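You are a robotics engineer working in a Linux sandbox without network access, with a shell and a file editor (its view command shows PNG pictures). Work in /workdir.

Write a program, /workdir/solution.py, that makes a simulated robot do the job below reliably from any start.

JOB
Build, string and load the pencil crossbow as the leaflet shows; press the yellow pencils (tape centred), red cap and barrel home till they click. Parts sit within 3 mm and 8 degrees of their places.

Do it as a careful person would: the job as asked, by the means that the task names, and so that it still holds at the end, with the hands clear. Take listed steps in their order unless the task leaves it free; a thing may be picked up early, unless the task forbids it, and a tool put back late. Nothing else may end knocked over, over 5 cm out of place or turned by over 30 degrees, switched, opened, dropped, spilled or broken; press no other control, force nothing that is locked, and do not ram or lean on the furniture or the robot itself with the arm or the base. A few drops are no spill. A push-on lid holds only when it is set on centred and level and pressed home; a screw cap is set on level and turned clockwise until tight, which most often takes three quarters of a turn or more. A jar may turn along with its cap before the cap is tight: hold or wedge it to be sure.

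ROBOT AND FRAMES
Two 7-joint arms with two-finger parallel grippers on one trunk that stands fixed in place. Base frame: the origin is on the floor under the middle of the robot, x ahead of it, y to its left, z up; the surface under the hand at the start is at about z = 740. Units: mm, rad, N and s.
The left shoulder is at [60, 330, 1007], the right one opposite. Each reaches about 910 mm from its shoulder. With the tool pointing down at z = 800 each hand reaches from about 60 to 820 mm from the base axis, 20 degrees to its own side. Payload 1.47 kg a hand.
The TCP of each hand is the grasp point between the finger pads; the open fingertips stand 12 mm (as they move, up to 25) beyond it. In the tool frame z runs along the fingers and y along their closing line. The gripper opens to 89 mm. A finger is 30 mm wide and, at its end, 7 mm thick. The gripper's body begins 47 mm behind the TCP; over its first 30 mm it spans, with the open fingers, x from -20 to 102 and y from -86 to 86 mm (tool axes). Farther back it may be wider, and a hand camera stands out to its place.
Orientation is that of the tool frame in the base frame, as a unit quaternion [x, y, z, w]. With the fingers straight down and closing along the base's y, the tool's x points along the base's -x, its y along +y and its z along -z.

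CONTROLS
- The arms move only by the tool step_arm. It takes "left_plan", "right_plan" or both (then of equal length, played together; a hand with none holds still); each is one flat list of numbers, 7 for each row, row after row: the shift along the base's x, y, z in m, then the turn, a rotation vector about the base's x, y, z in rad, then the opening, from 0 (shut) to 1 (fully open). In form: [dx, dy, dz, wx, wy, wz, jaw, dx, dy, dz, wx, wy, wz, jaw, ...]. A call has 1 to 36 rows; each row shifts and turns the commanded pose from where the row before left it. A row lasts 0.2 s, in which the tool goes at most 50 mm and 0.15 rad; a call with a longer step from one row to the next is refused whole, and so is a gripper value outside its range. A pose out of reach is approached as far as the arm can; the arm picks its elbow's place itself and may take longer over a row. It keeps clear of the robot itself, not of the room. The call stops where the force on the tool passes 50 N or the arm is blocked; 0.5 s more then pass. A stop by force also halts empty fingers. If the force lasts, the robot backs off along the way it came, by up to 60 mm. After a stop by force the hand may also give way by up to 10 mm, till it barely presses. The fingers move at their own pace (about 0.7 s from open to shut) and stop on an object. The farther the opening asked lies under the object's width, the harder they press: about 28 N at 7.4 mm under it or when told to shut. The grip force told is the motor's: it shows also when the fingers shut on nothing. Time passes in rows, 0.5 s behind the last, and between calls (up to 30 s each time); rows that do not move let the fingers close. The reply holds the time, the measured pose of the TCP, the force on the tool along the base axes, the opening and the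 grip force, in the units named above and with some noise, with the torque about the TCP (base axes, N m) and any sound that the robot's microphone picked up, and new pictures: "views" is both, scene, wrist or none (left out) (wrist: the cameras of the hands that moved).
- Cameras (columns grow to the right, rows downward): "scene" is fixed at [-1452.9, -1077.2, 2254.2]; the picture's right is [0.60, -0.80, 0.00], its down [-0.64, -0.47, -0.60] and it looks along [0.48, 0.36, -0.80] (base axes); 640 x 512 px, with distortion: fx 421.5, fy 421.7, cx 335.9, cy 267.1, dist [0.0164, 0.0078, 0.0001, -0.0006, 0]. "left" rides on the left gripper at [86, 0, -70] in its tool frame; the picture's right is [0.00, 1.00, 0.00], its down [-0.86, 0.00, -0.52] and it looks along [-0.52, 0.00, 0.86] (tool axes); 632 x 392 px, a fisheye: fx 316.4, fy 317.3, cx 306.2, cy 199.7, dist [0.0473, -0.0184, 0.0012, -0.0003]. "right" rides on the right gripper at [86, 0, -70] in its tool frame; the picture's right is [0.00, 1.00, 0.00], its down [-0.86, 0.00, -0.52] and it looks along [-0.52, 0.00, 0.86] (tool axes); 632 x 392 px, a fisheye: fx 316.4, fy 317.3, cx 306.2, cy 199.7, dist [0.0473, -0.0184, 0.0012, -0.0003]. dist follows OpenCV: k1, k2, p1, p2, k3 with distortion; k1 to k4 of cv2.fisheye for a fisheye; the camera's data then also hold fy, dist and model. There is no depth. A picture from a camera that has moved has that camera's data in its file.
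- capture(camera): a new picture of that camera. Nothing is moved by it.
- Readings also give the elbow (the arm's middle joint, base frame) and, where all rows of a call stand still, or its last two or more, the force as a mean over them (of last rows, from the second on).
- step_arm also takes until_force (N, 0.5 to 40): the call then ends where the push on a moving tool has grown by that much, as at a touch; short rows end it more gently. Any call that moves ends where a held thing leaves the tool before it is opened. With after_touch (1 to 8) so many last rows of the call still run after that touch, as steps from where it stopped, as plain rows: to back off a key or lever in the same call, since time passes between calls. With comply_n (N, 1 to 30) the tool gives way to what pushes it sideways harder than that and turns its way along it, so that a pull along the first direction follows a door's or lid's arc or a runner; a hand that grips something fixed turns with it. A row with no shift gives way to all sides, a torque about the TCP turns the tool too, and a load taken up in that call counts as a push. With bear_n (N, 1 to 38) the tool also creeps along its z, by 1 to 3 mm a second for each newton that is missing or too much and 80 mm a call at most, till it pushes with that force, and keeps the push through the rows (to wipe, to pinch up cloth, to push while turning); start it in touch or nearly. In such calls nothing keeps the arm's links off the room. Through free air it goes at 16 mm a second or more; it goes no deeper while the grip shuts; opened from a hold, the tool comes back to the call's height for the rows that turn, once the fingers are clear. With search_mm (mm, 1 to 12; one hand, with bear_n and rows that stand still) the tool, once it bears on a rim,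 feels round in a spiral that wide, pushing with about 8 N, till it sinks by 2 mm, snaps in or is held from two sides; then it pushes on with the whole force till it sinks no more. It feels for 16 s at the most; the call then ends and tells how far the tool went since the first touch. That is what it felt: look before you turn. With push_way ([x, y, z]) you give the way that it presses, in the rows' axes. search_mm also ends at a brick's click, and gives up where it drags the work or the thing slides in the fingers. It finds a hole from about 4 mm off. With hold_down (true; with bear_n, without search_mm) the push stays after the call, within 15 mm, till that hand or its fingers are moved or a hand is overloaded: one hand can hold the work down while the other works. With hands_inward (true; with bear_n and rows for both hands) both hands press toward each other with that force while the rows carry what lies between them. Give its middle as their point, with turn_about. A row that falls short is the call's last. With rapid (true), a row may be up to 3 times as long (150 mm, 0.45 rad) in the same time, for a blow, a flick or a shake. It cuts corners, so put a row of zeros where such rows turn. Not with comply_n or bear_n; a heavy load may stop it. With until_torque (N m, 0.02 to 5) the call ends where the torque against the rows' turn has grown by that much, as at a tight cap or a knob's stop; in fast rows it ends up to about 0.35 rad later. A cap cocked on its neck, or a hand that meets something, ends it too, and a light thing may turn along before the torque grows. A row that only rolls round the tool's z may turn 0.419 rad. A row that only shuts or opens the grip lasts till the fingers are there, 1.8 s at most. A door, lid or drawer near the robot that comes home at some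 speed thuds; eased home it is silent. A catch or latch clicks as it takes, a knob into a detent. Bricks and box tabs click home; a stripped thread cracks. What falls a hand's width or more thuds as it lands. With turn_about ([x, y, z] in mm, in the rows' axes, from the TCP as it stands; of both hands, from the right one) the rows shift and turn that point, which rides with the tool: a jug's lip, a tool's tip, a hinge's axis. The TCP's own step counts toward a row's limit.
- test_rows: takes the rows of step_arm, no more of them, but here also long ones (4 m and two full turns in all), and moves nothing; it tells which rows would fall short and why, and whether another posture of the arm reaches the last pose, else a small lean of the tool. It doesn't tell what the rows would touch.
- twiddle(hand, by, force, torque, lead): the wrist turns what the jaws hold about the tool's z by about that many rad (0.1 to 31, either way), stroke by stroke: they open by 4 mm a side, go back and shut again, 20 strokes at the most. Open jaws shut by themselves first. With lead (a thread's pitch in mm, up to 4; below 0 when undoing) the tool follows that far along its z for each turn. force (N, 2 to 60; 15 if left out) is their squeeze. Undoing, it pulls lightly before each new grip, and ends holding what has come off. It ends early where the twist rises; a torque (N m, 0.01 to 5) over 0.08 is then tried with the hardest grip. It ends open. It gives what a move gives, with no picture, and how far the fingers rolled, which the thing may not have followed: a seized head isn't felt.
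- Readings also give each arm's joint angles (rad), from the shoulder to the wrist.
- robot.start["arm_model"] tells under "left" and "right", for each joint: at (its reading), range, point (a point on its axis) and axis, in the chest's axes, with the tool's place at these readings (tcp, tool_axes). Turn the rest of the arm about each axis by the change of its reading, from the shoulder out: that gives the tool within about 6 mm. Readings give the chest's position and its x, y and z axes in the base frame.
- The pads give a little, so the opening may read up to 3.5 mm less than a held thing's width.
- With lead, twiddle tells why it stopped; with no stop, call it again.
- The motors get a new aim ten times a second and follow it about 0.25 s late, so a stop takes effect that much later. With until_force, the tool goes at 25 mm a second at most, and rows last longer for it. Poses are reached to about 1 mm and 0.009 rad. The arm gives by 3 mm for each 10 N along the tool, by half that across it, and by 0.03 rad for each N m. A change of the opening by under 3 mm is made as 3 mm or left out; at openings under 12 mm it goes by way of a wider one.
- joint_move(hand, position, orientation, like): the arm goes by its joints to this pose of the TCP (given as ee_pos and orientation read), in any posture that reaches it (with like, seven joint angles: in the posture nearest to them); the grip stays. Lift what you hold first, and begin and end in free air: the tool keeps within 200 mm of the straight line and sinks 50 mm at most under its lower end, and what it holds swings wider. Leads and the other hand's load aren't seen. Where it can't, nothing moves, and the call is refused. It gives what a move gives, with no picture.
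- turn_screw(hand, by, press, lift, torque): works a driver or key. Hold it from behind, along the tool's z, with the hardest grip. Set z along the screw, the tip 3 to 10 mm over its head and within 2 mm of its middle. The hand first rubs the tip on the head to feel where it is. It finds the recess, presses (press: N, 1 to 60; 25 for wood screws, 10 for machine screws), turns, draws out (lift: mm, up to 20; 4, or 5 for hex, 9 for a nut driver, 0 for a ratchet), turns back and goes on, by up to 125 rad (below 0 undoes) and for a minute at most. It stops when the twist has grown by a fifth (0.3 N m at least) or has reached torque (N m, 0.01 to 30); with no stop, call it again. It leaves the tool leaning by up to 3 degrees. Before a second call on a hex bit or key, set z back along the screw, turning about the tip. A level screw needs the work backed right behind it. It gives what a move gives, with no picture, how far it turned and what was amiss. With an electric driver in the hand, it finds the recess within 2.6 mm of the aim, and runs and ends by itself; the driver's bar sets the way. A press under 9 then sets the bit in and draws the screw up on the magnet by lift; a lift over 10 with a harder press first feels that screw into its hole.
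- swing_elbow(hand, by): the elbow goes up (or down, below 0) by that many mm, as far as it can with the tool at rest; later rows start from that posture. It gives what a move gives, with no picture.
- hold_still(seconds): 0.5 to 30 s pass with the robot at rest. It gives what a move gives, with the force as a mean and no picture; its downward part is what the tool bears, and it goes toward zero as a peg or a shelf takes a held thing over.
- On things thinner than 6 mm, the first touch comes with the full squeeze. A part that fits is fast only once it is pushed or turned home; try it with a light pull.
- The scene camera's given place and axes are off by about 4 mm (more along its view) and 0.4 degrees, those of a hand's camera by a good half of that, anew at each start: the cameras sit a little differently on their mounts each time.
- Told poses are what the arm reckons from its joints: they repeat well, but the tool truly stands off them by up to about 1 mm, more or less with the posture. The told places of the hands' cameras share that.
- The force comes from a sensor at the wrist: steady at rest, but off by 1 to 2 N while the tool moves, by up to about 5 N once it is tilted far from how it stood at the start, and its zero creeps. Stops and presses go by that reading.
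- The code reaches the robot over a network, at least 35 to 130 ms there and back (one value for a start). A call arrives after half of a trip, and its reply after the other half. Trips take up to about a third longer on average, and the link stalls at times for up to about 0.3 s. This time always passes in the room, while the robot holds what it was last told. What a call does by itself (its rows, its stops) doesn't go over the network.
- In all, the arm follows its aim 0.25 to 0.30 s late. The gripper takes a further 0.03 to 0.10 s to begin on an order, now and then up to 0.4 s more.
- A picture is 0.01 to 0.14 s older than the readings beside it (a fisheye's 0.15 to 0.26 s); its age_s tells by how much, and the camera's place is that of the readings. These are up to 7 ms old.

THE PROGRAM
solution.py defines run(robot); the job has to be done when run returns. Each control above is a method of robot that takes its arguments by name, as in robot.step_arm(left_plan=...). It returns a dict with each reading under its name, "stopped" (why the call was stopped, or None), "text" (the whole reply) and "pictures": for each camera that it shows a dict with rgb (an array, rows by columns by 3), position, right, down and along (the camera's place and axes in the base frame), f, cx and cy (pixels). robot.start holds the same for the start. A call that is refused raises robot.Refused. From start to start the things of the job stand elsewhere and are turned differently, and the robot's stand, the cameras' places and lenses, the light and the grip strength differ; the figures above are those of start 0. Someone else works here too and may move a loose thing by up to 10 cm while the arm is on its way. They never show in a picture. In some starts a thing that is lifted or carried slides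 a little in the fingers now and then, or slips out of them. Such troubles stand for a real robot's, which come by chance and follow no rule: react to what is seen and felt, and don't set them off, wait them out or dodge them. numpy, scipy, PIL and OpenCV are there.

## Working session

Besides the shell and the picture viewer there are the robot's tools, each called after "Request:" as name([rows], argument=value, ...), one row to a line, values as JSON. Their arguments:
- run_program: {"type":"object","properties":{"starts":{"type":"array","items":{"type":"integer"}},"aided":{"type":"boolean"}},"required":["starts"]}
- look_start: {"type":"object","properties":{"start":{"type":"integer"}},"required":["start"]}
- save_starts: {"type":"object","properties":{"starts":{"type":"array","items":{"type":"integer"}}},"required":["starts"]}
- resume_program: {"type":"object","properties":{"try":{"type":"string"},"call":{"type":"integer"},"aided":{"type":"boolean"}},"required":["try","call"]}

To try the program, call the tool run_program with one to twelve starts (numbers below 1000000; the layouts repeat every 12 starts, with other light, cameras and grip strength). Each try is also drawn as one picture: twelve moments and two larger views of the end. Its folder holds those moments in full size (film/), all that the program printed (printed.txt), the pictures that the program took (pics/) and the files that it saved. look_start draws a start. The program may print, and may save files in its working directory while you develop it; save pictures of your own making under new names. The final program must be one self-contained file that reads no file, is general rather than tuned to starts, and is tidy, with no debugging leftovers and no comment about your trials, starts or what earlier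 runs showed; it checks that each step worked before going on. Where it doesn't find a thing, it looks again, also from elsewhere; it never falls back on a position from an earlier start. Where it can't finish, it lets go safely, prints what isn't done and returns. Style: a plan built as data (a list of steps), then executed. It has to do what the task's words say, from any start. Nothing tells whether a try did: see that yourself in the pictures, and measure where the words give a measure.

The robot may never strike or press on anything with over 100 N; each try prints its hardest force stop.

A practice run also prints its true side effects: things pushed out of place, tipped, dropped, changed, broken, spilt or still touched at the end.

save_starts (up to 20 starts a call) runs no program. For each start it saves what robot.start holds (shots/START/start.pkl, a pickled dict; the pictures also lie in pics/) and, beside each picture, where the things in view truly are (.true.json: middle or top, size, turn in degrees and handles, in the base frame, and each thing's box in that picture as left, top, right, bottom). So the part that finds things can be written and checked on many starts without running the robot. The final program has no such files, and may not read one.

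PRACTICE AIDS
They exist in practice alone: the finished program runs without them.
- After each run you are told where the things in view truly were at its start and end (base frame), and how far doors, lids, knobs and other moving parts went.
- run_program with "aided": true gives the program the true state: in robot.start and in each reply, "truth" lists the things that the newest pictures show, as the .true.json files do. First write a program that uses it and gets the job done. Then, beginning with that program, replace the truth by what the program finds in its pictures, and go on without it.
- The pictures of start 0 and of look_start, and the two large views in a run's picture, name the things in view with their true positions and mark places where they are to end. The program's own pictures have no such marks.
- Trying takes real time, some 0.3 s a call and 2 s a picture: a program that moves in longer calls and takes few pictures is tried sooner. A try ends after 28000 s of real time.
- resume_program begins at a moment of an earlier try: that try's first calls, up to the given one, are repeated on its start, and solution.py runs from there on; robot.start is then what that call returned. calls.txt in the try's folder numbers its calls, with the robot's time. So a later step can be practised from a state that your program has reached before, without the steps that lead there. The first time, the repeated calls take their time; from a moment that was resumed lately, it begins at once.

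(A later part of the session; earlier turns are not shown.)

```bash
cd /workdir && cat src/h_steps.py
```

```text
# ---------------------------------------------------------------- the crossbow as the leaflet shows it

# Each part's kind and its pose on the jig
SEATS = {
    "saddle": ("saddle", shift(0, 0, 48)),
    "first yellow pencil": ("yellow", shift(4.2, 0, 56.6) @ turn(EZ, 90)),
    "second yellow pencil": ("yellow", shift(-4.2, 0, 56.6) @ turn(EZ, 90)),
    "first green pencil": ("green", shift(-64, 4.2, 63.8)),
    "second green pencil": ("green", shift(-64, -4.2, 63.8)),
    "cap": ("cap", shift(0, 0, 62.1)),
    "right band": ("band", shift(0, -53.8, 56.6) @ turn(EZ, 90)),
    "left band": ("band", shift(0, 53.8, 56.6) @ turn(EZ, -90)),
    "peg": ("peg", shift(-141.5, 0, 63.8)),
    "barrel": ("barrel", shift(49.5, 0, 75.6)),
    "right tip": ("tip", shift(0, -79.3, 56.6) @ turn(EZ, 90)),
    "left tip": ("tip", shift(0, 79.3, 56.6) @ turn(EZ, -90)),
    "dart": ("dart", shift(89.5, 0, 75.6)),
}

# How a part slides on: along or against its x, how far from its seat it meets its guides, where and how high
# it can be rested on them to feel their height, where the hand stops, the guides' kind, and the hands that can do it
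Thread = collections.namedtuple("Thread", "sign entry rest rise stop guides hands")
THREADS = {
    "band": Thread(1, 40.8, 24, 9.56, 0, "yellow", ("right",)),
    "tip": Thread(1, 19.7, 6, 10.16, -1.5, "yellow", ("right",)),
    "peg": Thread(1, 22.7, 6, 9.56, -1.5, "green", ("left",)),
    "dart": Thread(-1, 79.7, 75, 5.4, 39, "barrel", HANDS),
}
# Where the fingertips press, on the jig, the heading of their closing line, their opening and the first force tried
Press = collections.namedtuple("Press", "point across opening force")
PRESSES = {
    "first yellow pencil": Press((0, 0, 60.8), 90, 38, 12),
    "second yellow pencil": Press((-14, 0, 60.8), 90, 38, 19),
    "cap": Press((-2.5, 0, 72.5), 0, 0, 27),
    "barrel": Press((32, 0, 79.6), 0, 0, 23),
}
# The parts that still lie unclipped when a part is laid on or beside them
UNDER = {
    "first yellow pencil": ("saddle",),
    "second green pencil": ("first green pencil",),
    "cap": ("first green pencil", "second green pencil"),
}
ON_EDGE = 0.62  # a six-sided pencil that seems to lie higher by more than this does not lie on a flat side


def goal(cell, name):
    return cell.jig() @ SEATS[name][1]


def matched(part, T):
    """A part's pose, taken by that one of its symmetries which is nearest to another pose."""
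    return min((part.T @ S for S in SYMMETRIES[part.kind]), key=lambda U: apart(U, T)[1])


def misplacement(part, T):
    """A part's offset from a pose in that pose's axes, and the angle between them."""
    U = matched(part, T)
    degrees = angle(U[:3, 0], T[:3, 0]) if part.kind in RODS else apart(U, T)[1]
    return apply(inverse(T), U[:3, 3]), degrees


def lined_up(part, T):
    """Whether a part has at most to be pushed along its x to be at a pose."""
    offset, degrees = misplacement(part, T)
    slides = part.kind in RODS or part.kind in THREADS
    return (abs(offset[0]) < (50 if slides else 2) and np.hypot(offset[1], 0.7 * offset[2]) < 2.2
            and degrees < (6 if part.kind in THREADS else 4))


def in_place(part, T, within=2.6):
    return lined_up(part, T) and abs(misplacement(part, T)[0][0]) < within


def engaged(part, T):
    """Whether a part is on the rods that guide it to a pose."""
    thread, offset = THREADS[part.kind], apply(inverse(T), part.spot()[:3, 3]) - anchor(part.kind)
    return np.linalg.norm(offset[1:]) < thread.rise - 1.5 and -15 < -thread.sign * offset[0] < thread.entry


def adopt(cell, name, part):
    """Counts a loose part as built in, for the time being."""
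    cell.loose.remove(part)
    cell.built[name], cell.unverified = Part(part.kind, matched(part, goal(cell, name))), name


def disown(cell, name):
    """Counts a part as loose again."""
    cell.loose.append(cell.built.pop(name))
    return cell.loose[-1]


def examine(cell, arm, name):
    """Finds a part that was built in, at its seat or some way off it along its x. Gives it as it was seen, or None."""
    part = cell.built[name]
    views = cell.inspect(arm, goal(cell, name)[:3, 3], ROD_VIEWS if part.kind in ("yellow", "green") else CHECK_VIEWS)
    if not cell.refit("jig", views):
        raise Failure("the jig is not where it was")
    T, screens = goal(cell, name), cell.bodies([part])
    spread = (3, 1, 1, 0.001 if part.kind in RODS else 0.03, 0.03, 0.03)
    fits = [Part(part.kind, T @ shift(along), spread) for along in (0, misplacement(part, T)[0][0])]
    sweep(fits[1], views, 45 if part.kind in RODS else 10, screens)
    align(fits[1], views, apply(pose(T[:3, :3]), grid(2, 2, 2)), screens, most=None)
    seen = max((judge(fit([seen], views, (4, 3, 2, 1.5), screens, settle=False), views, screens) for seen in fits), key=lambda p: p.merit)
    log("   verify", name, rel(T, seen.T), [round(float(p.score), 2) for p in fits], [round(float(p.merit), 2) for p in fits], TRUTH(seen))
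    if not seen.convincing():
        cell.misses += 1
        return None
    part.T = T @ shift(*misplacement(seen, T)[0][:2]) if lined_up(seen, T) else seen.T
    return seen


def verify(cell, arm, name):
    """Looks whether a part sits in its place, and pushes it there if it has only to go along its x."""
    kind = SEATS[name][0]
    for pushes in range(3):
        seen, T = examine(cell, arm, name), goal(cell, name)
        if not seen:
            break
        if not lined_up(seen, T):
            if kind in THREADS and cell.attempt and engaged(seen, T):
                take_off(cell, name)
            break
        within = (1.5 if kind == "green" else 2.1) + 0.55 * pushes + 0.3 * cell.attempt
        if kind == "yellow" and not pushes and misplacement(seen, T)[0][2] > ON_EDGE and in_place(seen, T, 4):
            arm = shove(cell, name, T @ shift(9))  # sliding to and fro lets it roll onto a side
        elif in_place(seen, T, min(within, 2.6)):
            cell.unverified = None
            return
        elif pushes < 2:
            arm = shove(cell, name, T) if kind in RODS else readjust(cell, name)
    raise Failure(f"the {name} is not in its place")


# ---------------------------------------------------------------- working with shut fingers

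def upright_hand(cell, poses_for, opening, without):
    """The handiest arm and upright tool poses that are free and in reach; poses_for gives them for a turn of the hand."""
    options = []
    for arm, flip in itertools.product(cell.arms.values(), (0, 180)):
        poses = poses_for(flip)
        if all(cell.room(arm, T, opening, 2, without=without, alone=True) > 0.5 and arm.chain.posture(T) is not None for T in poses):
            distance, degrees = apart(arm.tool(), poses[0])
            options.append((effort(arm.hand, np.array(poses))[0].max() + distance / 400 + degrees / 400, arm, poses))
    if not options:
        raise Failure("no hand can get there")
    return min(options, key=lambda option: option[0])[1:]


def shove(cell, name, T):
    """Pushes a rod by its end, with the fingers' edge, along its x to a pose. Gives the arm that did it."""
    part = cell.built[name]
    distance = misplacement(part, T)[0][0]
    end = part.shape.centre[0] + np.sign(distance) * (part.shape.half[0] + 16)
    height = fingertip(0) - (8 if part.kind == "dart" else 3)
    aside = 0 if part.kind in ("dart", "barrel") else 5 * np.sign(apply(inverse(T), cell.jig()[:3, 3])[1])
    stations = [T @ shift(end + distance + 5 * np.sign(distance), -aside, height + up) for up in (30, 0)] + [T @ shift(end, -aside, height)]
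    arm, (above, start, finish) = upright_hand(cell, lambda flip: [S @ turn(EZ, flip) @ DOWN for S in stations], 0, [part])
    cell.travel(arm, above, 0)
    if not arm.move(start, mm=4, until_force=2):
        arm.settle(start)
        back = shift(*T[:3, 0] * np.sign(distance) * 4)
        if abs(distance) < 4 or any(not arm.move(back @ finish, mm=2, until_force=3) for _ in range(4)):
            arm.move(finish, mm=0.6, until_force=2, rest=2)
        log("   shoved", rel(finish, arm.tool()), arm.rig.reply["stopped"] and "touch", arm.force())
        arm.move(back @ arm.tool())
        part.T = T
    arm.lift(APPROACH)
    return arm


def hold_jig(cell, worker, tools):
    """Has the other hand hold the jig down, clear of the worker in all its poses."""
    arm, options = cell.rig.other(worker), []
    in_way = [Body(shape, T) for T in tools for shape in hand_shapes(30)]
    links = worker.chain.links(worker.joints())
    for spot, lean, yaw in itertools.product(lattice((-150, -120, -75, 52), (-68, -50, 50, 68)), (0, 15, 30, 40), range(0, 360, 45)):
        point = apply(cell.jig(), [*spot, JIG_TOP])
        away, inset = point - tools[-1][:3, 3], min(spot[0] + 165, 75 - spot[0]) + 87.5 - abs(spot[1])
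        for toward in (heading(-away), arm.bearing(point))[:1 + bool(lean)]:
            R = leaning(yaw, toward, lean)
            T = shift(*point - np.r_[apply(R, [0, 0, fingertip(0)])[:2], apply(R, fingers(0).corners)[:, 2].min()]) @ R
            cost = 0.5 * effort(arm.hand, T[None])[0][0] + (250 / np.linalg.norm(away)) ** 2 + 70 / inset
            options.append((cost + 4 * sum(np.linalg.norm(T[:3, 3] - failed[:3, 3]) < 40 for failed in cell.spoilt), T))
    best = np.inf, None
    for cost, T in sorted(options, key=lambda option: option[0]):
        if cost >= best[0]:
            break
        room = min(clearance(Body(shape, U), in_way, 60) for U in (raised(T, 30), raised(T, 70)) for shape in hand_shapes(0)[2:])
        cost += ((60 - room) / 15) ** 2
        if room > 15 and cost < best[0] and all(cell.room(arm, raised(T, up), 0, 9, without=[cell.furniture["jig"]] * (up < 9), alone=True) > 8
                                                for up in (-2, 9, 25, 50)):
            postures = [arm.chain.posture(raised(T, up)) for up in (0, 110)]
            if all(joints is not None for joints in postures):
                cost += (max(190 - np.linalg.norm(arm.chain.links(postures[0])[:, None] - links, axis=2).min(), 0) / 25) ** 2
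                cost += 3 * ramp(postures[0][3], 2.85, 3.0) + 2 * (postures[0][5] < 0)
                best = min(best, (cost, T), key=lambda option: option[0])
    T = best[1]
    if T is None:
        raise Failure("there is no room to hold the jig")
    log("   hold", round(best[0], 1), apply(inverse(cell.jig()) @ T, [0, 0, 24.6]), stance(T))
    cell.holder = arm
    cell.spoilt.append(T)
    cell.travel(arm, raised(T, 30), 0)
    arm.move(raised(T, 5), mm=5, until_force=3)
    if not arm.move(raised(T, -5), mm=1, until_force=3):
        raise Failure("the holding hand did not find the jig")
    # Pushing straight down, the arm would also push the jig away from its shoulder.
    way = unit(0.55 * unit((SHOULDER[arm.hand] - T[:3, 3]) * [1, 1, 0]) - EZ)
    arm.play(arm.still(8), bear_n=min(19 + 5 * cell.attempt, 30), hold_down=True, push_way=way.tolist())
    cell.spoilt.pop()
    log("   held", rel(T, arm.tool()), arm.force())


def free_jig(cell):
    arm = cell.holder
    if arm:
        arm.lift(45)
        cell.park(arm)
        cell.holder = None


# ---------------------------------------------------------------- the steps

def open_seat(cell, name):
    """The seat of a part that is laid in from above. A rod may be dropped the last few millimetres."""
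    return Seat([goal(cell, name)], HANDS, 11 * (SEATS[name][0] in RODS), 0)


def supported(cell, arm, name):
    """Whether the unclipped parts under a part are in their places. Those that are not count as loose again."""
    for below in UNDER.get(name, ()):
        if below in cell.built and not (examine(cell, arm, below) and in_place(cell.built[below], goal(cell, below))):
            disown(cell, below)
    return all(below in cell.built for below in UNDER.get(name, ()))


def lay(cell, name):
    """Lays a part into its seat from above. After a mishap, what belongs under it is put right first."""
    kind = SEATS[name][0]
    part = cell.locate(kind, HANDS, goal(cell, name)[:3, 3])
    arm = cell.handiest(part.middle())
    if cell.attempt and not supported(cell, arm, name):
        if gap(part, Part(kind, goal(cell, name)), 15) < 15:
            restage(cell, part, open_seat(cell, name))
        for below in [below for below in UNDER[name] if below not in cell.built]:
            lay(cell, below)
        part = cell.locate(kind, HANDS, goal(cell, name)[:3, 3])
    if not lined_up(part, goal(cell, name)) or cell.attempt == 4:
        choice = fetch(cell, part, open_seat(cell, name))
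        arm = choice.arm
        carry_over(cell, arm, raised(goal(cell, name), max(choice.drop + 12, 18)))
        sight_load(cell, arm)
        T = raised(goal(cell, name), choice.drop)
        if cell.room(arm, raised(holding(arm, T), 3), arm.width) < 0 or not arm.reaches([holding(arm, T)]):
            raise Failure(f"the {name} has slid too far in the fingers")
        cell.clicks = cell.rig.clicks
        lower(cell, arm, T)
        if (arm.tool() - holding(arm, T))[2, 3] > 3.5 + cell.attempt:
            raise Failure(f"the {name} does not go down into its seat")
        part = let_go(cell, arm)
        part.T = goal(cell, name)
    adopt(cell, name, part)
    verify(cell, arm, name)
    if not supported(cell, arm, name):
        disown(cell, name)
        raise Failure(f"what belongs under the {name} has moved")


def push_home(cell, name):
    """Presses on a part with the fingertips, harder and harder until it clicks. Gives the arm that did it."""
    point, across, opening, force = PRESSES[name]
    aside, clicks = (inverse(cell.jig()) @ cell.built[name].T - SEATS[name][1])[0, 3], cell.rig.clicks
    top = cell.jig() @ shift(*point) @ shift(aside, 0, fingertip(opening))
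    arm, (above, near) = upright_hand(cell, lambda flip: [raised(top, up) @ turn(EZ, across + 90 + flip) @ DOWN for up in (22, 4)], opening, [])
    cell.travel(arm, above, opening)
    if not arm.move(near, mm=5, until_force=3):
        arm.settle(near)
        arm.move(raised(near, -9), mm=1, until_force=3)
    for push in np.minimum(force + np.array([0, 7, 14]), 38):
        if cell.rig.clicks > clicks:
            break
        arm.move(raised(near, -30), mm=0.8, until_force=float(push))
        log("   pressed", push, rel(raised(near, -4), arm.tool()), arm.force(), cell.rig.clicks - clicks)
    arm.lift(APPROACH)
    return arm


def press(cell, name):
    """Presses a part home, unless it has clicked as it was laid."""
    if name not in cell.built:
        lay(cell, name)
    arm = push_home(cell, name) if cell.rig.clicks == cell.clicks else cell.handiest(goal(cell, name)[:3, 3])
    if cell.rig.clicks == cell.clicks:
        disown(cell, name)
        raise Failure(f"the {name} did not click")
    if not examine(cell, arm, name):
        raise Failure(f"the {name} was not made out")
    cell.clicks = cell.rig.clicks


def refasten(cell):
    """Presses the cap and the barrel home again, after a clip was heard to come undone."""
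    for name in [name for name in ("cap", "barrel") if name in cell.built and cell.rig.undone]:
        if not examine(cell, push_home(cell, name), name) or not lined_up(cell.built[name], goal(cell, name)):
            raise Failure(f"the {name} has come undone")
    cell.rig.undone = 0


def out_from(T, thread, distance, up=0.0):
    """The pose of a part that is still some way from its seat on its guides."""
    return raised(T @ shift(-thread.sign * distance), up)


def on_guides(cell, name, thread, view, screens):
    """A part's seat, moved sideways and turned onto the rods that guide it as the view shows them."""
    known = [part for part in cell.built.values() if part.kind == thread.guides]
    guides = [Part(part.kind, part.T, (1, 0.4, 0.02, 1e-4, 1e-4, 0.004)) for part in known]
    fit(guides, [view], (3, 2, 1.5), cell.bodies(known) + screens, settle=False)
    local = np.array([inverse(goal(cell, name)) @ guide.T for guide in guides])
    slopes = local[:, 1, 0] / local[:, 0, 0]
    aside = np.mean(local[:, 1, 3] - slopes * local[:, 0, 3])
    log("   guides", round(aside, 2), np.degrees(slopes), [round(float(g.score), 2) for g in guides])
    return goal(cell, name) @ shift(y=aside) @ turn(EZ, np.degrees(slopes.mean()))


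def slide(cell, arm, T, thread):
    """Pushes the load along its guides step by step, giving way sideways. Gives how far it stays from its seat."""
    rest, axes = arm.feel(), T[:3, :3] * [thread.sign, 1, 1]
    for _ in range(60):
        cell.check_load(arm)
        short, aside, _ = (T - arm.tool() @ arm.load.T)[:3, 3] @ axes
        force = (arm.force() - rest) @ axes
        log("      slide", rel(T, arm.tool() @ arm.load.T), "F", force, "M", arm.read("ft_torque") @ axes)
        entering = short > thread.entry - 4
        most = 2.5 if thread.sign < 0 else 5 if short < 1.5 else (5 if entering else 9) + 4 * min(cell.attempt, 3)
        if short < thread.stop + 0.3 or -force[0] > most or abs(aside) > 3.5:
            break
        step = 1.0 if entering or short < 2.5 else min(4, 1 + (thread.entry - short) / 6, short - 1.6)
        give = np.where(np.abs(force[1:]) > 0.4, force[1:] * [0.12, 0.2], 0)
        arm.play([arm.row(np.r_[axes @ [min(step, short - thread.stop), *give], 0, 0, 0])] + arm.still(3))
    return short


def finish_slide(cell, arm, name, thread):
    """Makes up for what the jig has given way."""
    if thread.sign > 0 and cell.refit("jig", [arm.look()], [arm.load], reach=6):
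        T = goal(cell, name)
        if (T - arm.tool() @ arm.load.T)[:3, 3] @ T[:3, 0] > 0.8:
            slide(cell, arm, T, thread)


def enter(cell, arm, name, thread):
    """Feels the guides' height with the load, then slides it onto them."""
    view = sight_load(cell, arm)
    T = on_guides(cell, name, thread, view, [arm.load])
    resting = out_from(T, thread, thread.rest, thread.rise)
    if min(cell.room(arm, holding(arm, U), arm.width) for U in (resting, out_from(T, thread, thread.stop))) < -0.5:
        raise Failure(f"the {name} has slid too far in the fingers")
    arm.settle(holding(arm, raised(resting, 4)))
    touched = arm.move(holding(arm, raised(resting, -5)), mm=0.5, until_force=1 if thread.sign < 0 else 1.5)
    cell.check_load(arm)
    felt = (resting - arm.tool() @ arm.load.T)[2, 3]
    log("   touch", rel(resting, arm.tool() @ arm.load.T), bool(touched))
    if not touched:
        raise Failure(f"the {name} did not meet its guides")
    arm.load.T = arm.load.T @ shift(z=felt)
    arm.lift(3)
    arm.move(holding(arm, out_from(T, thread, thread.entry + 4, thread.rise + 3)), mm=8)
    for aside, up in ((0, 0), (0, 0.7), (0, -0.7), (0.8, 0), (-0.8, 0), (0, 1.4), (0, -1.4), (1.5, 0), (-1.5, 0)):
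        start = holding(arm, out_from(T, thread, thread.entry + 3, up) @ shift(y=aside))
        arm.move(start, mm=6, until_force=4)
        arm.settle(start, 0.15)
        depth = thread.entry - slide(cell, arm, T, thread)
        if depth > 13:
            return finish_slide(cell, arm, name, thread)
        log("   jammed", aside, up)
        arm.move(shift(*-(5 + max(depth, 0)) * thread.sign * T[:3, 0]) @ arm.tool(), mm=3, rest=1)
        if depth > 4.5:
            break
    arm.lift(APPROACH)
    raise Failure(f"the {name} does not go on")


def stations(cell, name):
    """The poses of a part resting on its guides, before their ends, and where the hand leaves it."""
    thread = THREADS[SEATS[name][0]]
    return [out_from(goal(cell, name), thread, *at) for at in ((thread.rest, thread.rise), (thread.entry + 4, 0), (max(thread.stop, 0), 0))]


def mount(cell, name, part, bring=None):
    """Takes a loose part, has it brought to the jig, and slides it onto its guides. Gives the arm that did it."""
    thread, poses = THREADS[part.kind], stations(cell, name)
    if engaged(part, goal(cell, name)):
        adopt(cell, name, part)
        return cell.handiest(part.middle(), thread.hands)
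    arm = fetch(cell, part, Seat(poses, thread.hands, 0, 0)).arm
    if bring:
        bring(arm, raised(poses[0], 9))
    else:
        carry_over(cell, arm, raised(poses[0], 9))
    if thread.sign > 0:
        hold_jig(cell, arm, [holding(arm, T) for T in [raised(poses[2], APPROACH)] + poses[1:]])
    enter(cell, arm, name, thread)
    adopt(cell, name, let_go(cell, arm))
    free_jig(cell)
    return arm


def grip_on_guides(cell, name):
    """Grips a sleeve where it sits on its pencils, and has the jig held."""
    part, T = disown(cell, name), goal(cell, name)
    thread = THREADS[part.kind]
    part.T = out_from(T, thread, -misplacement(part, T)[0][0])
    poses = [part.T] + stations(cell, name)[1:]
    choice = choose(cell, part, [Seat(poses, thread.hands, 0, 0)], grips(part.kind, True), [np.eye(4)])
    if choice is None:
        raise Failure(f"the {name} can't be gripped where it sits")
    pick(cell, choice, lift=0)
    hold_jig(cell, choice.arm, [U @ choice.grip.tool for U in [raised(T, APPROACH)] + poses])
    return choice.arm


def readjust(cell, name):
    """Slides a sleeve along its pencils into its place. Gives the arm that did it."""
    arm, T = grip_on_guides(cell, name), goal(cell, name)
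    if apply(inverse(T) @ arm.tool(), arm.load.T[:3, 3])[0] < 0:
        slide(cell, arm, T, THREADS[arm.load.kind])
    else:
        arm.move(holding(arm, T), mm=1, until_force=8, rest=2)
    adopt(cell, name, let_go(cell, arm))
    free_jig(cell)
    return arm


def thread_on(cell, name):
    """Slides a band or the peg onto its pair of pencils while the other hand holds the jig."""
    kind = SEATS[name][0]
    verify(cell, mount(cell, name, cell.locate(kind, THREADS[kind].hands, goal(cell, name)[:3, 3])), name)


def ready(cell, part, way):
    """Whether a tip stands where it was left, with its string leaving it that way."""
    left_there = cell.combed is not None and np.linalg.norm(part.middle() - cell.combed) < 15
    return left_there and upright(part) and abs(wrap(string_way(part, twin(cell, part)) - way)) < 28


def straighten(cell, name):
    """Gets a tip to stand with its string running straight from its shut end. Gives that tip, or one that is on the bow."""
    for _ in range(4):
        part = cell.locate("tip", HANDS, goal(cell, name)[:3, 3] if cell.combed is None else cell.combed)
        if engaged(part, goal(cell, name)):
            return part
        other = cell.locate("tip", HANDS, part.middle(), besides=part)
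        if ready(cell, part, 172):
            return part
        comb(cell, take_anyhow(cell, [part, other]))
    raise Failure("the tips did not come to stand with their string straight")


def first_tip(cell, name):
    """Slides one tip onto the bow, and leaves the other standing on the jig."""
    def bring(arm, T):
        stand_twin(cell, arm, T, apply(cell.jig(), LANDING))
        carry_slowly(cell, arm, [pose(T[:3, :3], apply(cell.jig(), [-40, -95, 125])), T])

    part, cell.combed = straighten(cell, name), None
    verify(cell, mount(cell, name, part, bring), name)


def take_off(cell, name):
    """Draws a part off its guides again, and sets it down."""
    arm = grip_on_guides(cell, name)
    arm.move(holding(arm, stations(cell, name)[1]), mm=2, until_force=15)
    arm.lift(APPROACH, until_force=6)
    free_jig(cell)
    cell.combed = None
    empty_hands(cell)


def second_tip(cell, name):
    """Turns the waiting tip to face the first, and slides it onto the bow. Where it has fallen, the stringing begins anew."""
    for _ in range(4):
        if "right tip" not in cell.built:
            first_tip(cell, "right tip")
        part = cell.locate("tip", HANDS, goal(cell, name)[:3, 3])
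        if engaged(part, goal(cell, name)) or ready(cell, part, 0):
            cell.combed = None
            return verify(cell, mount(cell, name, part, lambda arm, T: lead(cell, arm, (97,), 22, T)), name)
        arm = upright(part) and take_by_pin(cell, part)
        set_waiting(cell, arm) if arm else take_off(cell, "right tip")
    raise Failure("the second tip did not come to face the first")


def string_shows(cell, view):
    """How clearly the string stands out from the red cap, on the straight line from tip to tip."""
    line = np.linspace(*[apply(cell.built[name].T, RING) for name in ("right tip", "left tip")], 85)[37:48]
    across = np.arange(-5, 5.1, 0.25)[:, None, None] * cell.jig()[:3, 0]
    red = sample(colour_map(view, "red"), view.project(line + across)).mean(1)
    log("      string", red[::2].round(1))
    return min(red[:8].max(), red[-8:].max()) - red[8:-8].min()


def check_string(cell, name):
    """Looks whether the string runs straight. If it is caught somewhere, the second tip comes off to be put on anew."""
    if name not in cell.built:
        second_tip(cell, name)
    middle = apply(cell.jig(), [0, 0, 72])
    for _ in range(3):
        views = cell.inspect(cell.handiest(middle, ("right",)), middle, CHECK_VIEWS)
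        if not cell.refit("jig", views):
            raise Failure("the jig is not where it was")
        if max(string_shows(cell, view) for view in views) > 0.25:
            return
        cell.misses += 1
    take_off(cell, name)
    raise Failure("the string does not run straight")


def load(cell, name):
    """Slides the dart's shaft into the barrel, and pushes its head home."""
    arm = mount(cell, name, cell.locate("dart", HANDS, goal(cell, name)[:3, 3]))
    if misplacement(cell.built[name], goal(cell, name))[0][0] > 2:
        arm = shove(cell, name, goal(cell, name))
    verify(cell, arm, name)


def confirm(cell, name):
    """Looks at a sleeve once more, and slides it back if later work has moved it. A tip in its way comes off for that."""
    tip = {"right band": "right tip", "left band": "left tip"}.get(name)
    for needed in filter(None, (name, tip)):
        if needed not in cell.built:
            {"right tip": first_tip, "left tip": second_tip}.get(needed, thread_on)(cell, needed)
    arm = cell.handiest(goal(cell, name)[:3, 3], ("right",))
    for _ in range(2):
        if not examine(cell, arm, name):
            raise Failure(f"the {name} was not made out")
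        if in_place(cell.built[name], goal(cell, name)):
            return
        cell.misses += 1
    if tip:
        take_off(cell, tip)
    verify(cell, arm, name)
    raise Failure(f"the {name} had moved out of its place")


PLAN = [
    (lay, "saddle"),
    (lay, "first yellow pencil"), (press, "first yellow pencil"),
    (lay, "second yellow pencil"), (press, "second yellow pencil"),
    (lay, "first green pencil"), (lay, "second green pencil"),
    (lay, "cap"), (press, "cap"),
    (thread_on, "right band"), (thread_on, "left band"),
    (thread_on, "peg"),
    (straighten, "right tip"),
    (lay, "barrel"), (press, "barrel"),
    (first_tip, "right tip"), (confirm, "right band"),
    (second_tip, "left tip"), (confirm, "left band"), (check_string, "left tip"),
    (load, "dart"),
    (confirm, "right tip"), (confirm, "peg"),
]
ATTEMPTS = 7


# ---------------------------------------------------------------- carrying out the plan

def put_away(cell, arm):
    """Sets the load down where it can be taken again."""
    if arm.load.kind == "tip":
        return comb(cell, arm) if twin(cell, arm.load) in cell.loose else set_waiting(cell, arm)
    R = arm.tool() @ arm.load.T
    poses = [resting_on(arm.load.kind, turn(EZ, yaw) @ R, place) for place in free_places(cell, arm.load)
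             for yaw in (0, 45, -45, 90, -90, 135, -135, 180)]
    poses = [T for T in poses if arm.chain.posture(holding(arm, T)) is not None] or poses
    set_down(cell, arm, max(poses, key=lambda T: round(cell.room(arm, holding(arm, raised(T, 6)), arm.width + RELEASE, 5, arm.load))))


def empty_hands(cell):
    """Lets go of the jig, and sets down what a hand still holds: at worst, on whatever is under it."""
    for arm in cell.arms.values():
        held = arm.load and arm.load.kind in THREADS and Part(arm.load.kind, arm.tool() @ arm.load.T)
        if held and any(engaged(held, goal(cell, name)) for name, (kind, _) in SEATS.items() if kind == held.kind):
            let_go(cell, arm)
    free_jig(cell)
    for arm in cell.arms.values():
        try:
            cell.check_load(arm)
            if arm.load:
                arm.lift(25, until_force=6)
                put_away(cell, arm)
        except Failure:
            if arm.load:
                arm.move(raised(arm.tool(), TABLE + fingertip(arm.width) - arm.tool()[2, 3]), mm=4, until_force=2)
                let_go(cell, arm)


def perform(cell, action, name):
    """Tries a step until it has worked. Gives the last trouble if it never did."""
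    trouble, cell.misses = None, 0
    for cell.attempt in range(ATTEMPTS):
        try:
            log("STEP", action.__name__, name, cell.attempt, cell.rig.reply["clock"])
            empty_hands(cell)
            if not cell.surveys or cell.attempt in (3, 5) or "jig" in str(trouble):
                cell.survey()
            refasten(cell)
            action(cell, name)
            return None
        except (Failure, cell.rig.robot.Refused) as failure:
            log("FAILURE", failure, WHERE())
            trouble = failure
            if cell.unverified in cell.built:
                disown(cell, cell.unverified)
    return trouble


def stand_back(cell):
    for finish in (empty_hands, lambda c: c.park(c.arms["left"]), lambda c: c.park(c.arms["right"])):
        try:
            finish(cell)
        except (Failure, cell.rig.robot.Refused) as failure:
            print("While standing back:", failure)


def run(robot):
    cell = Cell(robot, [kind for kind, _ in SEATS.values()])
    for number, (action, name) in enumerate(PLAN):
        trouble = perform(cell, action, name)
        if trouble:
            print(f"Stopped because {trouble}. Not done:", "; ".join(f"{a.__name__} {n}" for a, n in PLAN[number:]))
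            break
    else:
        print("The crossbow is built, strung and loaded.")
    stand_back(cell)
```

```bash
cd /workdir && cat src/g_grasp.py
```

```text
# ---------------------------------------------------------------- choosing a grip

# Pairs of faces to grip by: their middle, the axis across them, their distance and their half sizes.
# A part is built in only by the pairs that close along its y.
FACES = {
    "saddle": [((0, 0, 9.75), 1, 28, (14, 0, 9.75))],
    "cap": [((0, 0, 4.6), 1, 34.2, (17.1, 0, 4.6)), ((19.05, 0, 7.55), 0, 72.3, (0, 7.4, 3))],
    "band": [((0, 0, 0), 1, 21.8, (7.1, 0, 6.1)), ((0, 0, 0), 0, 14.2, (0, 10.9, 6.1))],
    "peg": [((0, 0, 0), 1, 21.7, (12.8, 0, 6.1)), ((-8.25, 0, 12.25), 0, 71.9, (0, 4.65, 8.5))],
    "tip": [((0, 0, 0), 1, 23, (11.5, 0, 6.7)), ((0, 0, 0), 0, 23, (0, 11.5, 6.7)), ((5, 0, 0), 2, 13.4, (6, 11.5, 0))],
    "yellow": [((x, 0, 0), 1, 8, (12, 0, 1.5)) for x in (-72, 72, -75, 75, -58, 58, 0)],
    "green": [((x, 0, 0), 1, 8, (12, 0, 1.5)) for x in (15, 8, 22, -50, -72)],
    "barrel": [((x, 0, 0), 1, 8, (12, 0, 1.5)) for x in (0, 3, 25)],
    "dart": [((-19, 0, 0), 1, 3, (12, 0, 1))],
}
MOST_LEAN = 62
APPROACH = 35.0
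RELEASE = 6.0
SQUASH = {"tip": 0.35}  # the share of its width by which a part may give in a grip

Grip = collections.namedtuple("Grip", "tool width cost")
# The poses that a part has to be held in, the last being where it is let go, from at most `drop` above it.
Seat = collections.namedtuple("Seat", "poses hands drop cost")
Choice = collections.namedtuple("Choice", "cost arm part T grip opening seat drop")


@functools.lru_cache(None)
def grips(kind, final):
    """Tool poses in a part's frame. They cost more the less of the faces the pads cover."""
    found = []
    depths = (5, 4, 3.5, 3, 2.3) if kind in RODS else (7, 5.5, 4, 2.5, 1, -0.5, -2, -4)
    sides = (0,) if kind in RODS + ("saddle",) else (0, 3, -3, 6, -6, 10, -10)
    for rank, (centre, axis, width, half) in enumerate(FACES[kind]):
        if final and axis != 1:
            continue
        y, end = np.eye(3)[axis], fingertip(width)
        face = centre + np.unique(grid(1, 1, 1, step=0.25) * half, axis=0)
        for sign, pitch in itertools.product((1, -1), np.arange(0, 360, 7.5)):
            z = apply(turn(y, pitch), EX if axis == 2 else -EZ)
            base = pose(np.c_[np.cross(sign * y, z), sign * y, z], centre)
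            local = apply(inverse(base), face)
            for depth, side in itertools.product(depths, sides):
                covered = np.mean((np.abs(local[:, 0] - side) < 14.2) & (local[:, 2] < depth - 1.2))
                if covered > 0.3:
                    cost = 2.5 * (1 - covered) + 0.04 * abs(side) + 0.1 * rank + (5 - depth) / width * (kind in RODS)
                    tape_unseen = kind == "yellow" and apply(inverse(base), np.zeros(3))[0] < -20
                    found.append(Grip(base @ shift(side, 0, depth - end), width, cost + 1.5 * tape_unseen))
    return found


def release_opening(width):
    return max(width + RELEASE, 14.0)


def effort(hand, tools, drop=0.0):
    """How awkward each of many tool poses is for a hand, and how far its last joint is turned in them."""
    lean = np.degrees(np.arccos(np.clip(-tools[:, 2, 2], -1, 1)))
    wrist = tools[:, :3, 3] - WRIST * tools[:, :3, 2] - SHOULDER[hand]
    stretch, roll = np.linalg.norm(wrist, axis=1), wrap(heading(tools[:, :3, 0].T) - heading(wrist.T))
    cost = (lean / 25) ** 2 + (np.maximum(stretch - 660, 0) / 55) ** 2 + ramp(np.abs(roll), 145, 165)
    lowest = (tools[:, 2, :3] @ palm(30).corners.T).min(1) + tools[:, 2, 3] + drop
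    return np.where((lean > MOST_LEAN) | (stretch > REACH) | (lowest < TABLE), np.inf, cost), roll


def choose(cell, part, seats, options, symmetries=None, usable=lambda index: True):
    """The best hand and grip with which to take a part and bring it to one of the seats, or None."""
    tools, widths, costs = (np.array(column) for column in zip(*options))
    poses = [part.T @ S for S in symmetries or SYMMETRIES[part.kind]]
    ranked = []
    for h, hand in enumerate(HANDS):
        for p, T in enumerate(poses):
            taking, roll = effort(hand, T @ tools)
            for failed in cell.spoilt:
                taking += 2 * (np.abs((T @ tools - failed)[:, :3] * [30, 30, 30, 1]).max((1, 2)) < 4)
            index = np.flatnonzero(taking < np.inf)
            for s, seat in enumerate(seats):
                if hand in seat.hands:
                    placing, last_roll = effort(hand, seat.poses[-1] @ tools[index], seat.drop)
                    turning = np.abs(last_roll - roll[index]) / (120 if part.kind == "tip" else 400)
                    total = costs[index] + taking[index] + 1.5 * placing + turning + seat.cost
                    ranked.append(np.c_[total, np.tile([h, p, s], (len(index), 1)), index][total < np.inf])
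    ranked = np.vstack(ranked + [np.zeros((0, 5))])

    @functools.lru_cache(None)
    def take(h, p, g):
        """The further cost of the opening and the room at the part, and that opening."""
        arm, T = cell.arms[HANDS[h]], raised(poses[p] @ tools[g], 1.5 * (part.kind in RODS))
        best = None
        for extra, play in ((0, 11), (0.3, 7), (0.8, 4.5)):
            opening = min(max(widths[g] + play, 14), FULL_OPENING)
            room = cell.room(arm, T, opening, 3, alone=True)
            if room > 1 and all(cell.room(arm, T @ shift(z=-back), opening, 3, alone=True) > 1 for back in (12, 24, APPROACH)):
                best = min(best or (np.inf,), (extra + 0.3 * (3 - room), opening))
            if room >= 3:
                break
        if best and cell.room(arm, T, widths[g], 3, without=[part], alone=True) > 1.6 * (part.kind in RODS):
            if all(arm.chain.posture(U) is not None for U in (T, T @ shift(z=-APPROACH))):
                return best
        return None

    @functools.lru_cache(None)
    def put(h, s, g):
        """The further cost of the drop and the room at the seat, and that drop."""
        arm, held = cell.arms[HANDS[h]], [T @ tools[g] for T in seats[s].poses]
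        for drop in np.arange(0, seats[s].drop + 0.1):
            room = 3
            for T in held[::-1]:
                room = cell.room(arm, raised(T, drop), release_opening(widths[g]), room, without=[part], alone=True) if room > 0 else room
            if room > (0.3 if drop else 1):
                if all(arm.chain.posture(T) is not None for T in held + [raised(held[0], 30)]):
                    return 0.25 * drop + 0.3 * (3 - room) * (drop == 0), drop
                break
        return None

    best = None
    for cost, *indices in ranked[np.argsort(ranked[:, 0])]:
        if best and cost > best.cost - 0.05 or put.cache_info().currsize > 2500:
            break
        h, p, s, g = map(int, indices)
        if take(h, p, g) and put(h, s, g):
            cost += take(h, p, g)[0] + put(h, s, g)[0]
            if (best is None or cost < best.cost) and usable(s):
                best = Choice(cost, cell.arms[HANDS[h]], part, poses[p], options[g], take(h, p, g)[1], seats[s], put(h, s, g)[1])
    log("   choose", part.kind, len(options), len(ranked), take.cache_info().currsize, put.cache_info().currsize, DESCRIBE(best))
    return best


# ---------------------------------------------------------------- taking and letting go

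def last_look(cell, arm, part, T):
    """How far sideways a part lies from the pose at which it is about to be gripped."""
    view, screens = arm.look(), cell.bodies([part])
    seen, rod = Part(part.kind, T, (1, 1, 1, 0.003, 0.003, 0.003)), part.kind in RODS
    align(seen, [view], apply(pose(T[:3, :3]), grid(0, 4, 0)) if rod else grid(4, 4, 0), screens, most=None)
    for _ in range(2):
        fit([seen], [view], (3, 2, 1.5), screens, settle=False)
        ray = seen.middle() - view.eye()
        seen.T = shift(*ray * (T - seen.T)[2, 3] / ray[2]) @ seen.T
    offset = (seen.T - T)[:3, 3]
    log("   last look", rel(T, seen.T), round(seen.score, 2), round(part.score, 2))
    if seen.score < 0.5 * part.score or np.linalg.norm(offset) > 5:
        raise Failure(f"the {part.kind} is not where it was")
    return offset - rod * T[:3, 0] * (offset @ T[:3, 0])


def pick(cell, choice, lift=30):
    """Grips a part, after a last look at it, and lifts it."""
    arm, part, grip = choice.arm, choice.part, choice.grip
    cell.travel(arm, choice.T @ grip.tool @ shift(z=-APPROACH), choice.opening)
    target = shift(*last_look(cell, arm, part, choice.T)) @ choice.T @ grip.tool
    if not arm.move(target @ shift(z=-9), mm=5, until_force=3):
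        arm.move(target, mm=1.5, until_force=3, rest=1)
    short = inverse(target) @ arm.tool()
    if short[2, 3] > -2.2:
        arm.settle(target @ shift(z=min(short[2, 3], 0) * bool(arm.rig.reply["stopped"])), 0.35)
        arm.set_jaw(0)
    log("   picked", rel(target, arm.tool()), "opening", arm.opening(), "width", grip.width, "force", arm.force())
    play = min(2.5, grip.width / 2)
    if arm.jaw or not -max(play, SQUASH.get(part.kind, 0) * grip.width) < arm.opening() - grip.width < play:
        cell.spoilt.append(target)
        arm.set_jaw(choice.opening)
        arm.move(target @ shift(z=-APPROACH), mm=10)
        raise Failure(f"the fingers did not get hold of the {part.kind}")
    miss = (inverse(arm.tool()) @ target)[:3, 3]
    arm.load, arm.width = Part(part.kind, shift(miss[0], 0, miss[2]) @ inverse(grip.tool), hand=arm.hand), grip.width
    cell.loose.remove(part)
    if lift:
        start = arm.tool()
        stopped = arm.move(raised(start, 12), mm=3, until_force=6)
        cell.check_load(arm)
        if stopped and arm.tool()[2, 3] < start[2, 3] + 8:
            arm.move(start, mm=3)
            let_go(cell, arm)
            raise Failure(f"the {part.kind} is stuck")
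        arm.lift(lift - 12)
        cell.check_load(arm)


def let_go(cell, arm):
    """Opens the fingers a little and draws them up. Gives the part, where it was left."""
    cell.check_load(arm)
    part, arm.load = Part(arm.load.kind, arm.tool() @ arm.load.T), None
    cell.loose.append(part)
    arm.set_jaw(release_opening(arm.width))
    arm.lift(APPROACH)
    return part


def holding(arm, T):
    """The tool pose that puts the load at a pose."""
    return T @ inverse(arm.load.T)


def carry_over(cell, arm, T):
    """Brings the load to a pose from above."""
    target = holding(arm, T)
    cell.travel(arm, lifted(arm.hand, target, target[2, 3] + 25))
    arm.move(target, mm=9, rest=2)
    cell.check_load(arm)


def sight_load(cell, arm):
    """Finds the jig, and how the load sits in the fingers, in one picture. Gives that view."""
    view, load = arm.look(), arm.load
    if not cell.refit("jig", [view], [load]) and not cell.refit("jig", [view], [load], reach=12):
        raise Failure("the jig is not where it was")
    steady = Part(load.kind, load.T, (0.8, 0.15, 0.25, 0.002, 0.004, 0.002), arm.hand)
    if load.kind not in RODS:
        align(steady, [view], grid(2, 0, 0, step=0.25), most=None)
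    fit([steady], [view], (3, 2, 1.5), settle=False)
    pivot, slid = shift(z=fingertip(arm.width) - 5), []
    for pitch in (0, 5, -5, 11, -11, 18, -18, 26, -26):
        slid.append(Part(load.kind, pivot @ turn(EY, pitch) @ inverse(pivot) @ load.T, (3, 0.15, 1.5, 0.002, 0.05, 0.002), arm.hand))
        slid[-1].agreement = align(slid[-1], [view], grid(10, 0, 8) + [0, 0, 3], most=None)
    slid = [fit([part], [view], (4, 3, 2, 1.5), settle=False) for part in sorted(slid, key=lambda part: -part.agreement)[:3]]
    for part in slid:
        distance, degrees = apart(pivot, part.T @ inverse(load.T) @ pivot)
        part.merit = part.score - 0.015 * distance - 0.005 * degrees
    slid = max(slid, key=lambda part: part.merit)
    log("   in hand", rel(load.T, steady.T), round(steady.score, 2), "slid", rel(load.T, slid.T), round(slid.score, 2), TRUTH(Part(load.kind, arm.tool() @ steady.T)))
    best = slid if slid.merit > steady.score + 0.09 else steady
    if best.score < 0.9 * LEAST_SCORE["peg" if load.kind in RODS else load.kind]:
        raise Failure(f"the {load.kind} does not sit in the fingers as it should")
    arm.load = best
    return view


def lower(cell, arm, T, below=1.0):
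    """Sets the load down gently at a pose, or on whatever it meets before."""
    target = holding(arm, T)
    if not arm.move(raised(target, 7), mm=3, until_force=4):
        arm.settle(raised(target, 7))
        arm.move(raised(target, -below), mm=1, until_force=2)
    log("   lowered", rel(T, arm.tool() @ arm.load.T), arm.rig.reply["stopped"] and "touch")
    cell.check_load(arm)


# ---------------------------------------------------------------- setting a part down to take it anew

def free_places(cell, part):
    """Two places on the tray with room around them, the better first."""
    tray = cell.furniture["tray"]
    places = apply(tray.T, grid(60, 90, 0, step=15) + [0, 0, BOARD])
    things = [apply(b.T, b.shape.skin) for b in cell.loose if b is not part]
    things = np.vstack(things + [apply(tray.T, np.vstack(tray.shape.pieces[1:]))])
    room = np.linalg.norm(places[:, None, :2] - things[:, :2], axis=2).min(1)
    stretch = np.linalg.norm(places[:, None, :2] - [s[:2] for s in SHOULDER.values()], axis=2).max(1)
    places = places[np.argsort(0.1 * stretch - np.minimum(room, 80))]
    return [places[0], next(place for place in places if np.linalg.norm(place - places[0]) > 70)]


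def resting_on(kind, R, place):
    """The pose of a part that touches a level top, with its middle over a place."""
    R = pose(R[:3, :3])
    return shift(*place - np.r_[apply(R, SHAPES[kind].centre)[:2], apply(R, SHAPES[kind].corners)[:, 2].min()]) @ R


def staging_seats(cell, part):
    """Seats from which a part could be taken better: upright, about to fall upright, or at least nearer to upright."""
    tilt = min(angle(part.T[:3, :3] @ S[:3, 2], EZ) for S in SYMMETRIES[part.kind])
    stands = [(np.eye(4), 0)] + [(turn(axis, a), 1 + (a / 14) ** 2) for axis in (EX, EY) for a in (-27, -14, 14, 27) if tilt > 40]
    stands += [(R, 25) for R in resting_attitudes(part.kind) if 40 < angle(R[:3, 2], EZ) < tilt - 30 and part.kind not in RODS]
    seats = []
    for (rank, place), (R, cost), yaw in itertools.product(enumerate(free_places(cell, part)), stands, range(0, 360, 30)):
        T = resting_on(part.kind, turn(EZ, yaw) @ R, place)
        if clearance(Part(part.kind, raised(T, 4)), cell.bodies([part]), 3) >= 3:
            seats.append(Seat([T], HANDS, 0, cost + 0.3 * rank))
    return seats


def set_down(cell, arm, T):
    carry_over(cell, arm, raised(T, 15))
    lower(cell, arm, T, 3)
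    return let_go(cell, arm)


def restage(cell, part, seat):
    """Moves a part to where it can be taken for its seat."""
    @functools.lru_cache(None)
    def leads_on(index):
        T = seats[index].poses[0]
        if seats[index].cost > 20:
            return True
        foot = np.r_[apply(T, part.shape.centre)[:2], Part(part.kind, T).heights()[0]]
        staged = Part(part.kind, resting_on(part.kind, turn(EZ, heading(T[:3, 0])), foot))
        cell.loose[cell.loose.index(part)] = staged
        onward = choose(cell, staged, [seat], grips(part.kind, True))
        cell.loose[cell.loose.index(staged)] = part
        return onward is not None and onward.cost < 5

    seats = staging_seats(cell, part)
    choice = choose(cell, part, seats, grips(part.kind, False), usable=leads_on)
    if choice is None:
        cell.misses += 1
        raise Failure(f"the {part.kind} can't be gripped as it lies")
    pick(cell, choice)
    return set_down(cell, choice.arm, choice.seat.poses[0])


def fetch(cell, part, seat):
    """Takes a loose part with a grip that suits its seat, setting it down on the way if need be."""
    for attempt in range(5):
        choice = choose(cell, part, [seat], grips(part.kind, True))
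        if choice and (choice.cost < 6 + 2 * attempt or part.kind == "tip"):
            pick(cell, choice)
            return choice
        if part.kind == "tip":
            break
        part = cell.locate(part.kind, seat.hands, restage(cell, part, seat).middle())
    raise Failure(f"no grip on the {part.kind} suits its seat")


# ---------------------------------------------------------------- the tips and their string
#
# A string that is pinched against a tip's side ends up wound round the bow. So a tip is only taken for building in
# where it stands with the string running straight out between the fingers.

RING = np.array([-5.45, 0, 18.8])
STRING = 150.0  # from ring to ring when it is straight but not stretched
HANG = 170.0  # from the ring of a held tip down to the foot of the one that hangs from it
LANDING, WAITING = (-78, -58, JIG_TOP), (-133, -63, JIG_TOP)  # where the second tip stands on the jig, at first and turned


def twin(cell, part):
    other = next((other for other in cell.bodies([part]) if other.kind == "tip"), None)
    if other is None:
        raise Failure("the other tip was not found")
    return other


def upright(part):
    return angle(part.T[:3, 2], EZ) < 20


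def ring_at(R, point):
    """The pose of a tip whose ring is at a point."""
    return pose(R[:3, :3], point - R[:3, :3] @ RING)


def string_way(part, other):
    """The heading of the straight line to the other tip, counted from a tip's mouth."""
    return heading(apply(inverse(part.T) @ other.T, RING) - RING)


def arc(centre, bearings, slope, length):
    """Points round a centre, from bearing to bearing, at a slope above it."""
    legs = [np.linspace(a, a + wrap(b - a), 2 + int(abs(wrap(b - a)) / 25)) for a, b in zip(bearings, bearings[1:])]
    return [centre + apply(turn(EZ, b) @ turn(EY, -slope), [length, 0, 0]) for b in np.concatenate(legs)]


def carry_slowly(cell, arm, poses):
    """Carries the load through poses along straight legs, so that the string is led."""
    path = [lifted(arm.hand, holding(arm, T), 0) for T in poses[:-1]] + [holding(arm, poses[-1])]
    if not cell.follow(arm, path, 4, mm=14, rad=0.09):
        turned = lifted(arm.hand, pose(path[0][:3, :3], arm.tool()[:3, 3]), arm.tool()[2, 3] + 20)
        joints = arm.chain.posture(turned)
        if joints is None or not arm.swing(turned, joints) or not cell.follow(arm, path, 2, mm=14, rad=0.09):
            raise Failure("the string can't be led that way")


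def lead(cell, arm, bearings, slope, T):
    """Leads the held tip round the mounted one to a pose, facing it, with the string straight and above the work."""
    anchor = apply(twin(cell, arm.load).T, RING)
    bearings = [heading(apply(arm.tool() @ arm.load.T, RING) - anchor)] + [heading(cell.jig()[:3, 0]) + b for b in bearings]
    carry_slowly(cell, arm, [ring_at(turn(EZ, heading(anchor - p)), p) for p in arc(anchor, bearings, slope, STRING - 3)] + [T])


def stand_twin(cell, arm, R, place):
    """Lets the loose tip hang from the held one, which rights it and frees its string, and stands it on a place."""
    other, held = twin(cell, arm.load), arm.tool() @ arm.load.T
    ring, high = apply(other.T, RING), TABLE + 95 + HANG
    rising = [np.r_[apply(held, RING)[:2], max(ring[2] + 75, held[2, 3] + 25)], ring + 120 * EZ, np.r_[ring[:2], high]]
    rising += 20 * unit((place - ring) * [1, 1, 0])
    above = lifted(arm.hand, holding(arm, ring_at(R, np.r_[place[:2], high])), 0) @ arm.load.T
    carry_slowly(cell, arm, [ring_at(held, point) for point in rising] + [above])
    other.T = ring_at(np.eye(4), place + 25.5 * EZ)
    arm.play(arm.still(12))
    arm.move(holding(arm, ring_at(R, place + (HANG - 25) * EZ)), mm=6, rest=2)
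    cell.check_load(arm)
    return other


def spread_out(cell, arm, R, place):
    """Lays the held tip down well away from the loose one, however short that one hangs."""
    way = unit(arm.tool()[:3, 0] * [1, 1, 0])
    T = resting_on("tip", R, place - 70 * way)
    carry_slowly(cell, arm, [ring_at(R, place + 50 * way + HANG * EZ), raised(T, 40)])
    lower(cell, arm, T, 3)
    twin(cell, let_go(cell, arm)).T = resting_on("tip", np.eye(4), place + 20 * way)
    cell.combed = None


def comb(cell, arm):
    """Stands the loose tip on the tray, and lays the held one down behind its shut end."""
    R, place = arm.tool() @ arm.load.T, apply(cell.furniture["tray"].T, [0, 0, BOARD])
    other, yaw, views = stand_twin(cell, arm, R, place), stance(arm.tool())[6], []
    for bearings in ((yaw - 60, yaw - 60), (yaw - 60, yaw + 60)):
        carry_slowly(cell, arm, [ring_at(R, point) for point in arc(apply(other.T, RING), bearings, 62, 120)])
        views.append(arm.look())
    found = cell.make_out(other, views, 45)
    log("   stood", found and (found.middle() - place, round(angle(found.T[:3, 2], EZ)), round(heading(found.T[:3, 0])), round(found.score, 2), TRUTH(found)))
    if found is None or not upright(found) or found.heights()[0] > place[2] + 5:
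        return spread_out(cell, arm, R, place)
    other.T, behind = found.T, heading(found.T[:3, 0]) + 172
    ring = apply(other.T, RING)
    T = resting_on("tip", R, np.r_[arc(ring, (behind, behind), 0, 95)[0][:2], place[2]])
    points = arc(ring, (yaw + 60, behind), 62, 125) + arc(ring, (behind, behind), 35, 122)
    carry_slowly(cell, arm, [ring_at(R, point) for point in points] + [raised(T, 40)])
    lower(cell, arm, T, 3)
    let_go(cell, arm)
    cell.combed = other.middle()


def waiting_pose(cell, part):
    """The second tip's pose on the jig, facing the mounted one."""
    place = apply(cell.jig(), WAITING)
    return resting_on("tip", turn(EZ, heading(apply(twin(cell, part).T, RING) - place)), place)


def set_waiting(cell, arm):
    """Stands the second tip on the jig, having drawn the string off the shut end of the first."""
    T = waiting_pose(cell, arm.load)
    lead(cell, arm, (190, 171), 30, raised(T, 15))
    lower(cell, arm, T, 3)
    cell.combed = let_go(cell, arm).middle()


def pin_grips(part, other):
    """Grips on an upright tip's pin, with which it can be turned while its string passes under the fingertips."""
    grasp = shift(RING[0], 0, 14) @ turn(EZ, string_way(part, other))
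    leans = [(0, 0)] + [(toward, 10) for toward in range(0, 360, 60)]
    return [Grip(grasp @ leaning(yaw, *lean) @ shift(z=-fingertip(6)), 6.2, abs(np.sin(np.radians(yaw))))
            for yaw in range(0, 360, 15) for lean in leans]


def take_by_pin(cell, part):
    choice = choose(cell, part, [Seat([waiting_pose(cell, part)], HANDS, 0, 0)], pin_grips(part, twin(cell, part)))
    if choice:
        pick(cell, choice, 55)
    return choice and choice.arm


def take_anyhow(cell, parts):
    """Takes whichever of the loose tips is the easier to hold over the tray as it lies, if possible clear of its string."""
    place, choices = apply(cell.furniture["tray"].T, [0, 0, BOARD + 25]), []
    for part, other in (parts, parts[::-1]):
        string = unit(apply(inverse(part.T) @ other.T, RING) - RING)
        options = [grip._replace(cost=grip.cost + 1 + abs(grip.tool[:3, 1] @ string)) for grip in grips("tip", False)]
        options += pin_grips(part, other) * bool(upright(part))
        choices.append(choose(cell, part, [Seat([resting_on("tip", part.T, place)], HANDS, 0, 0)], options))
    choice = min(filter(None, choices), key=lambda c: c.cost, default=None)
    if choice is None:
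        cell.misses += 1
        raise Failure("neither tip can be gripped as it lies")
    pick(cell, choice)
    return choice.arm
```

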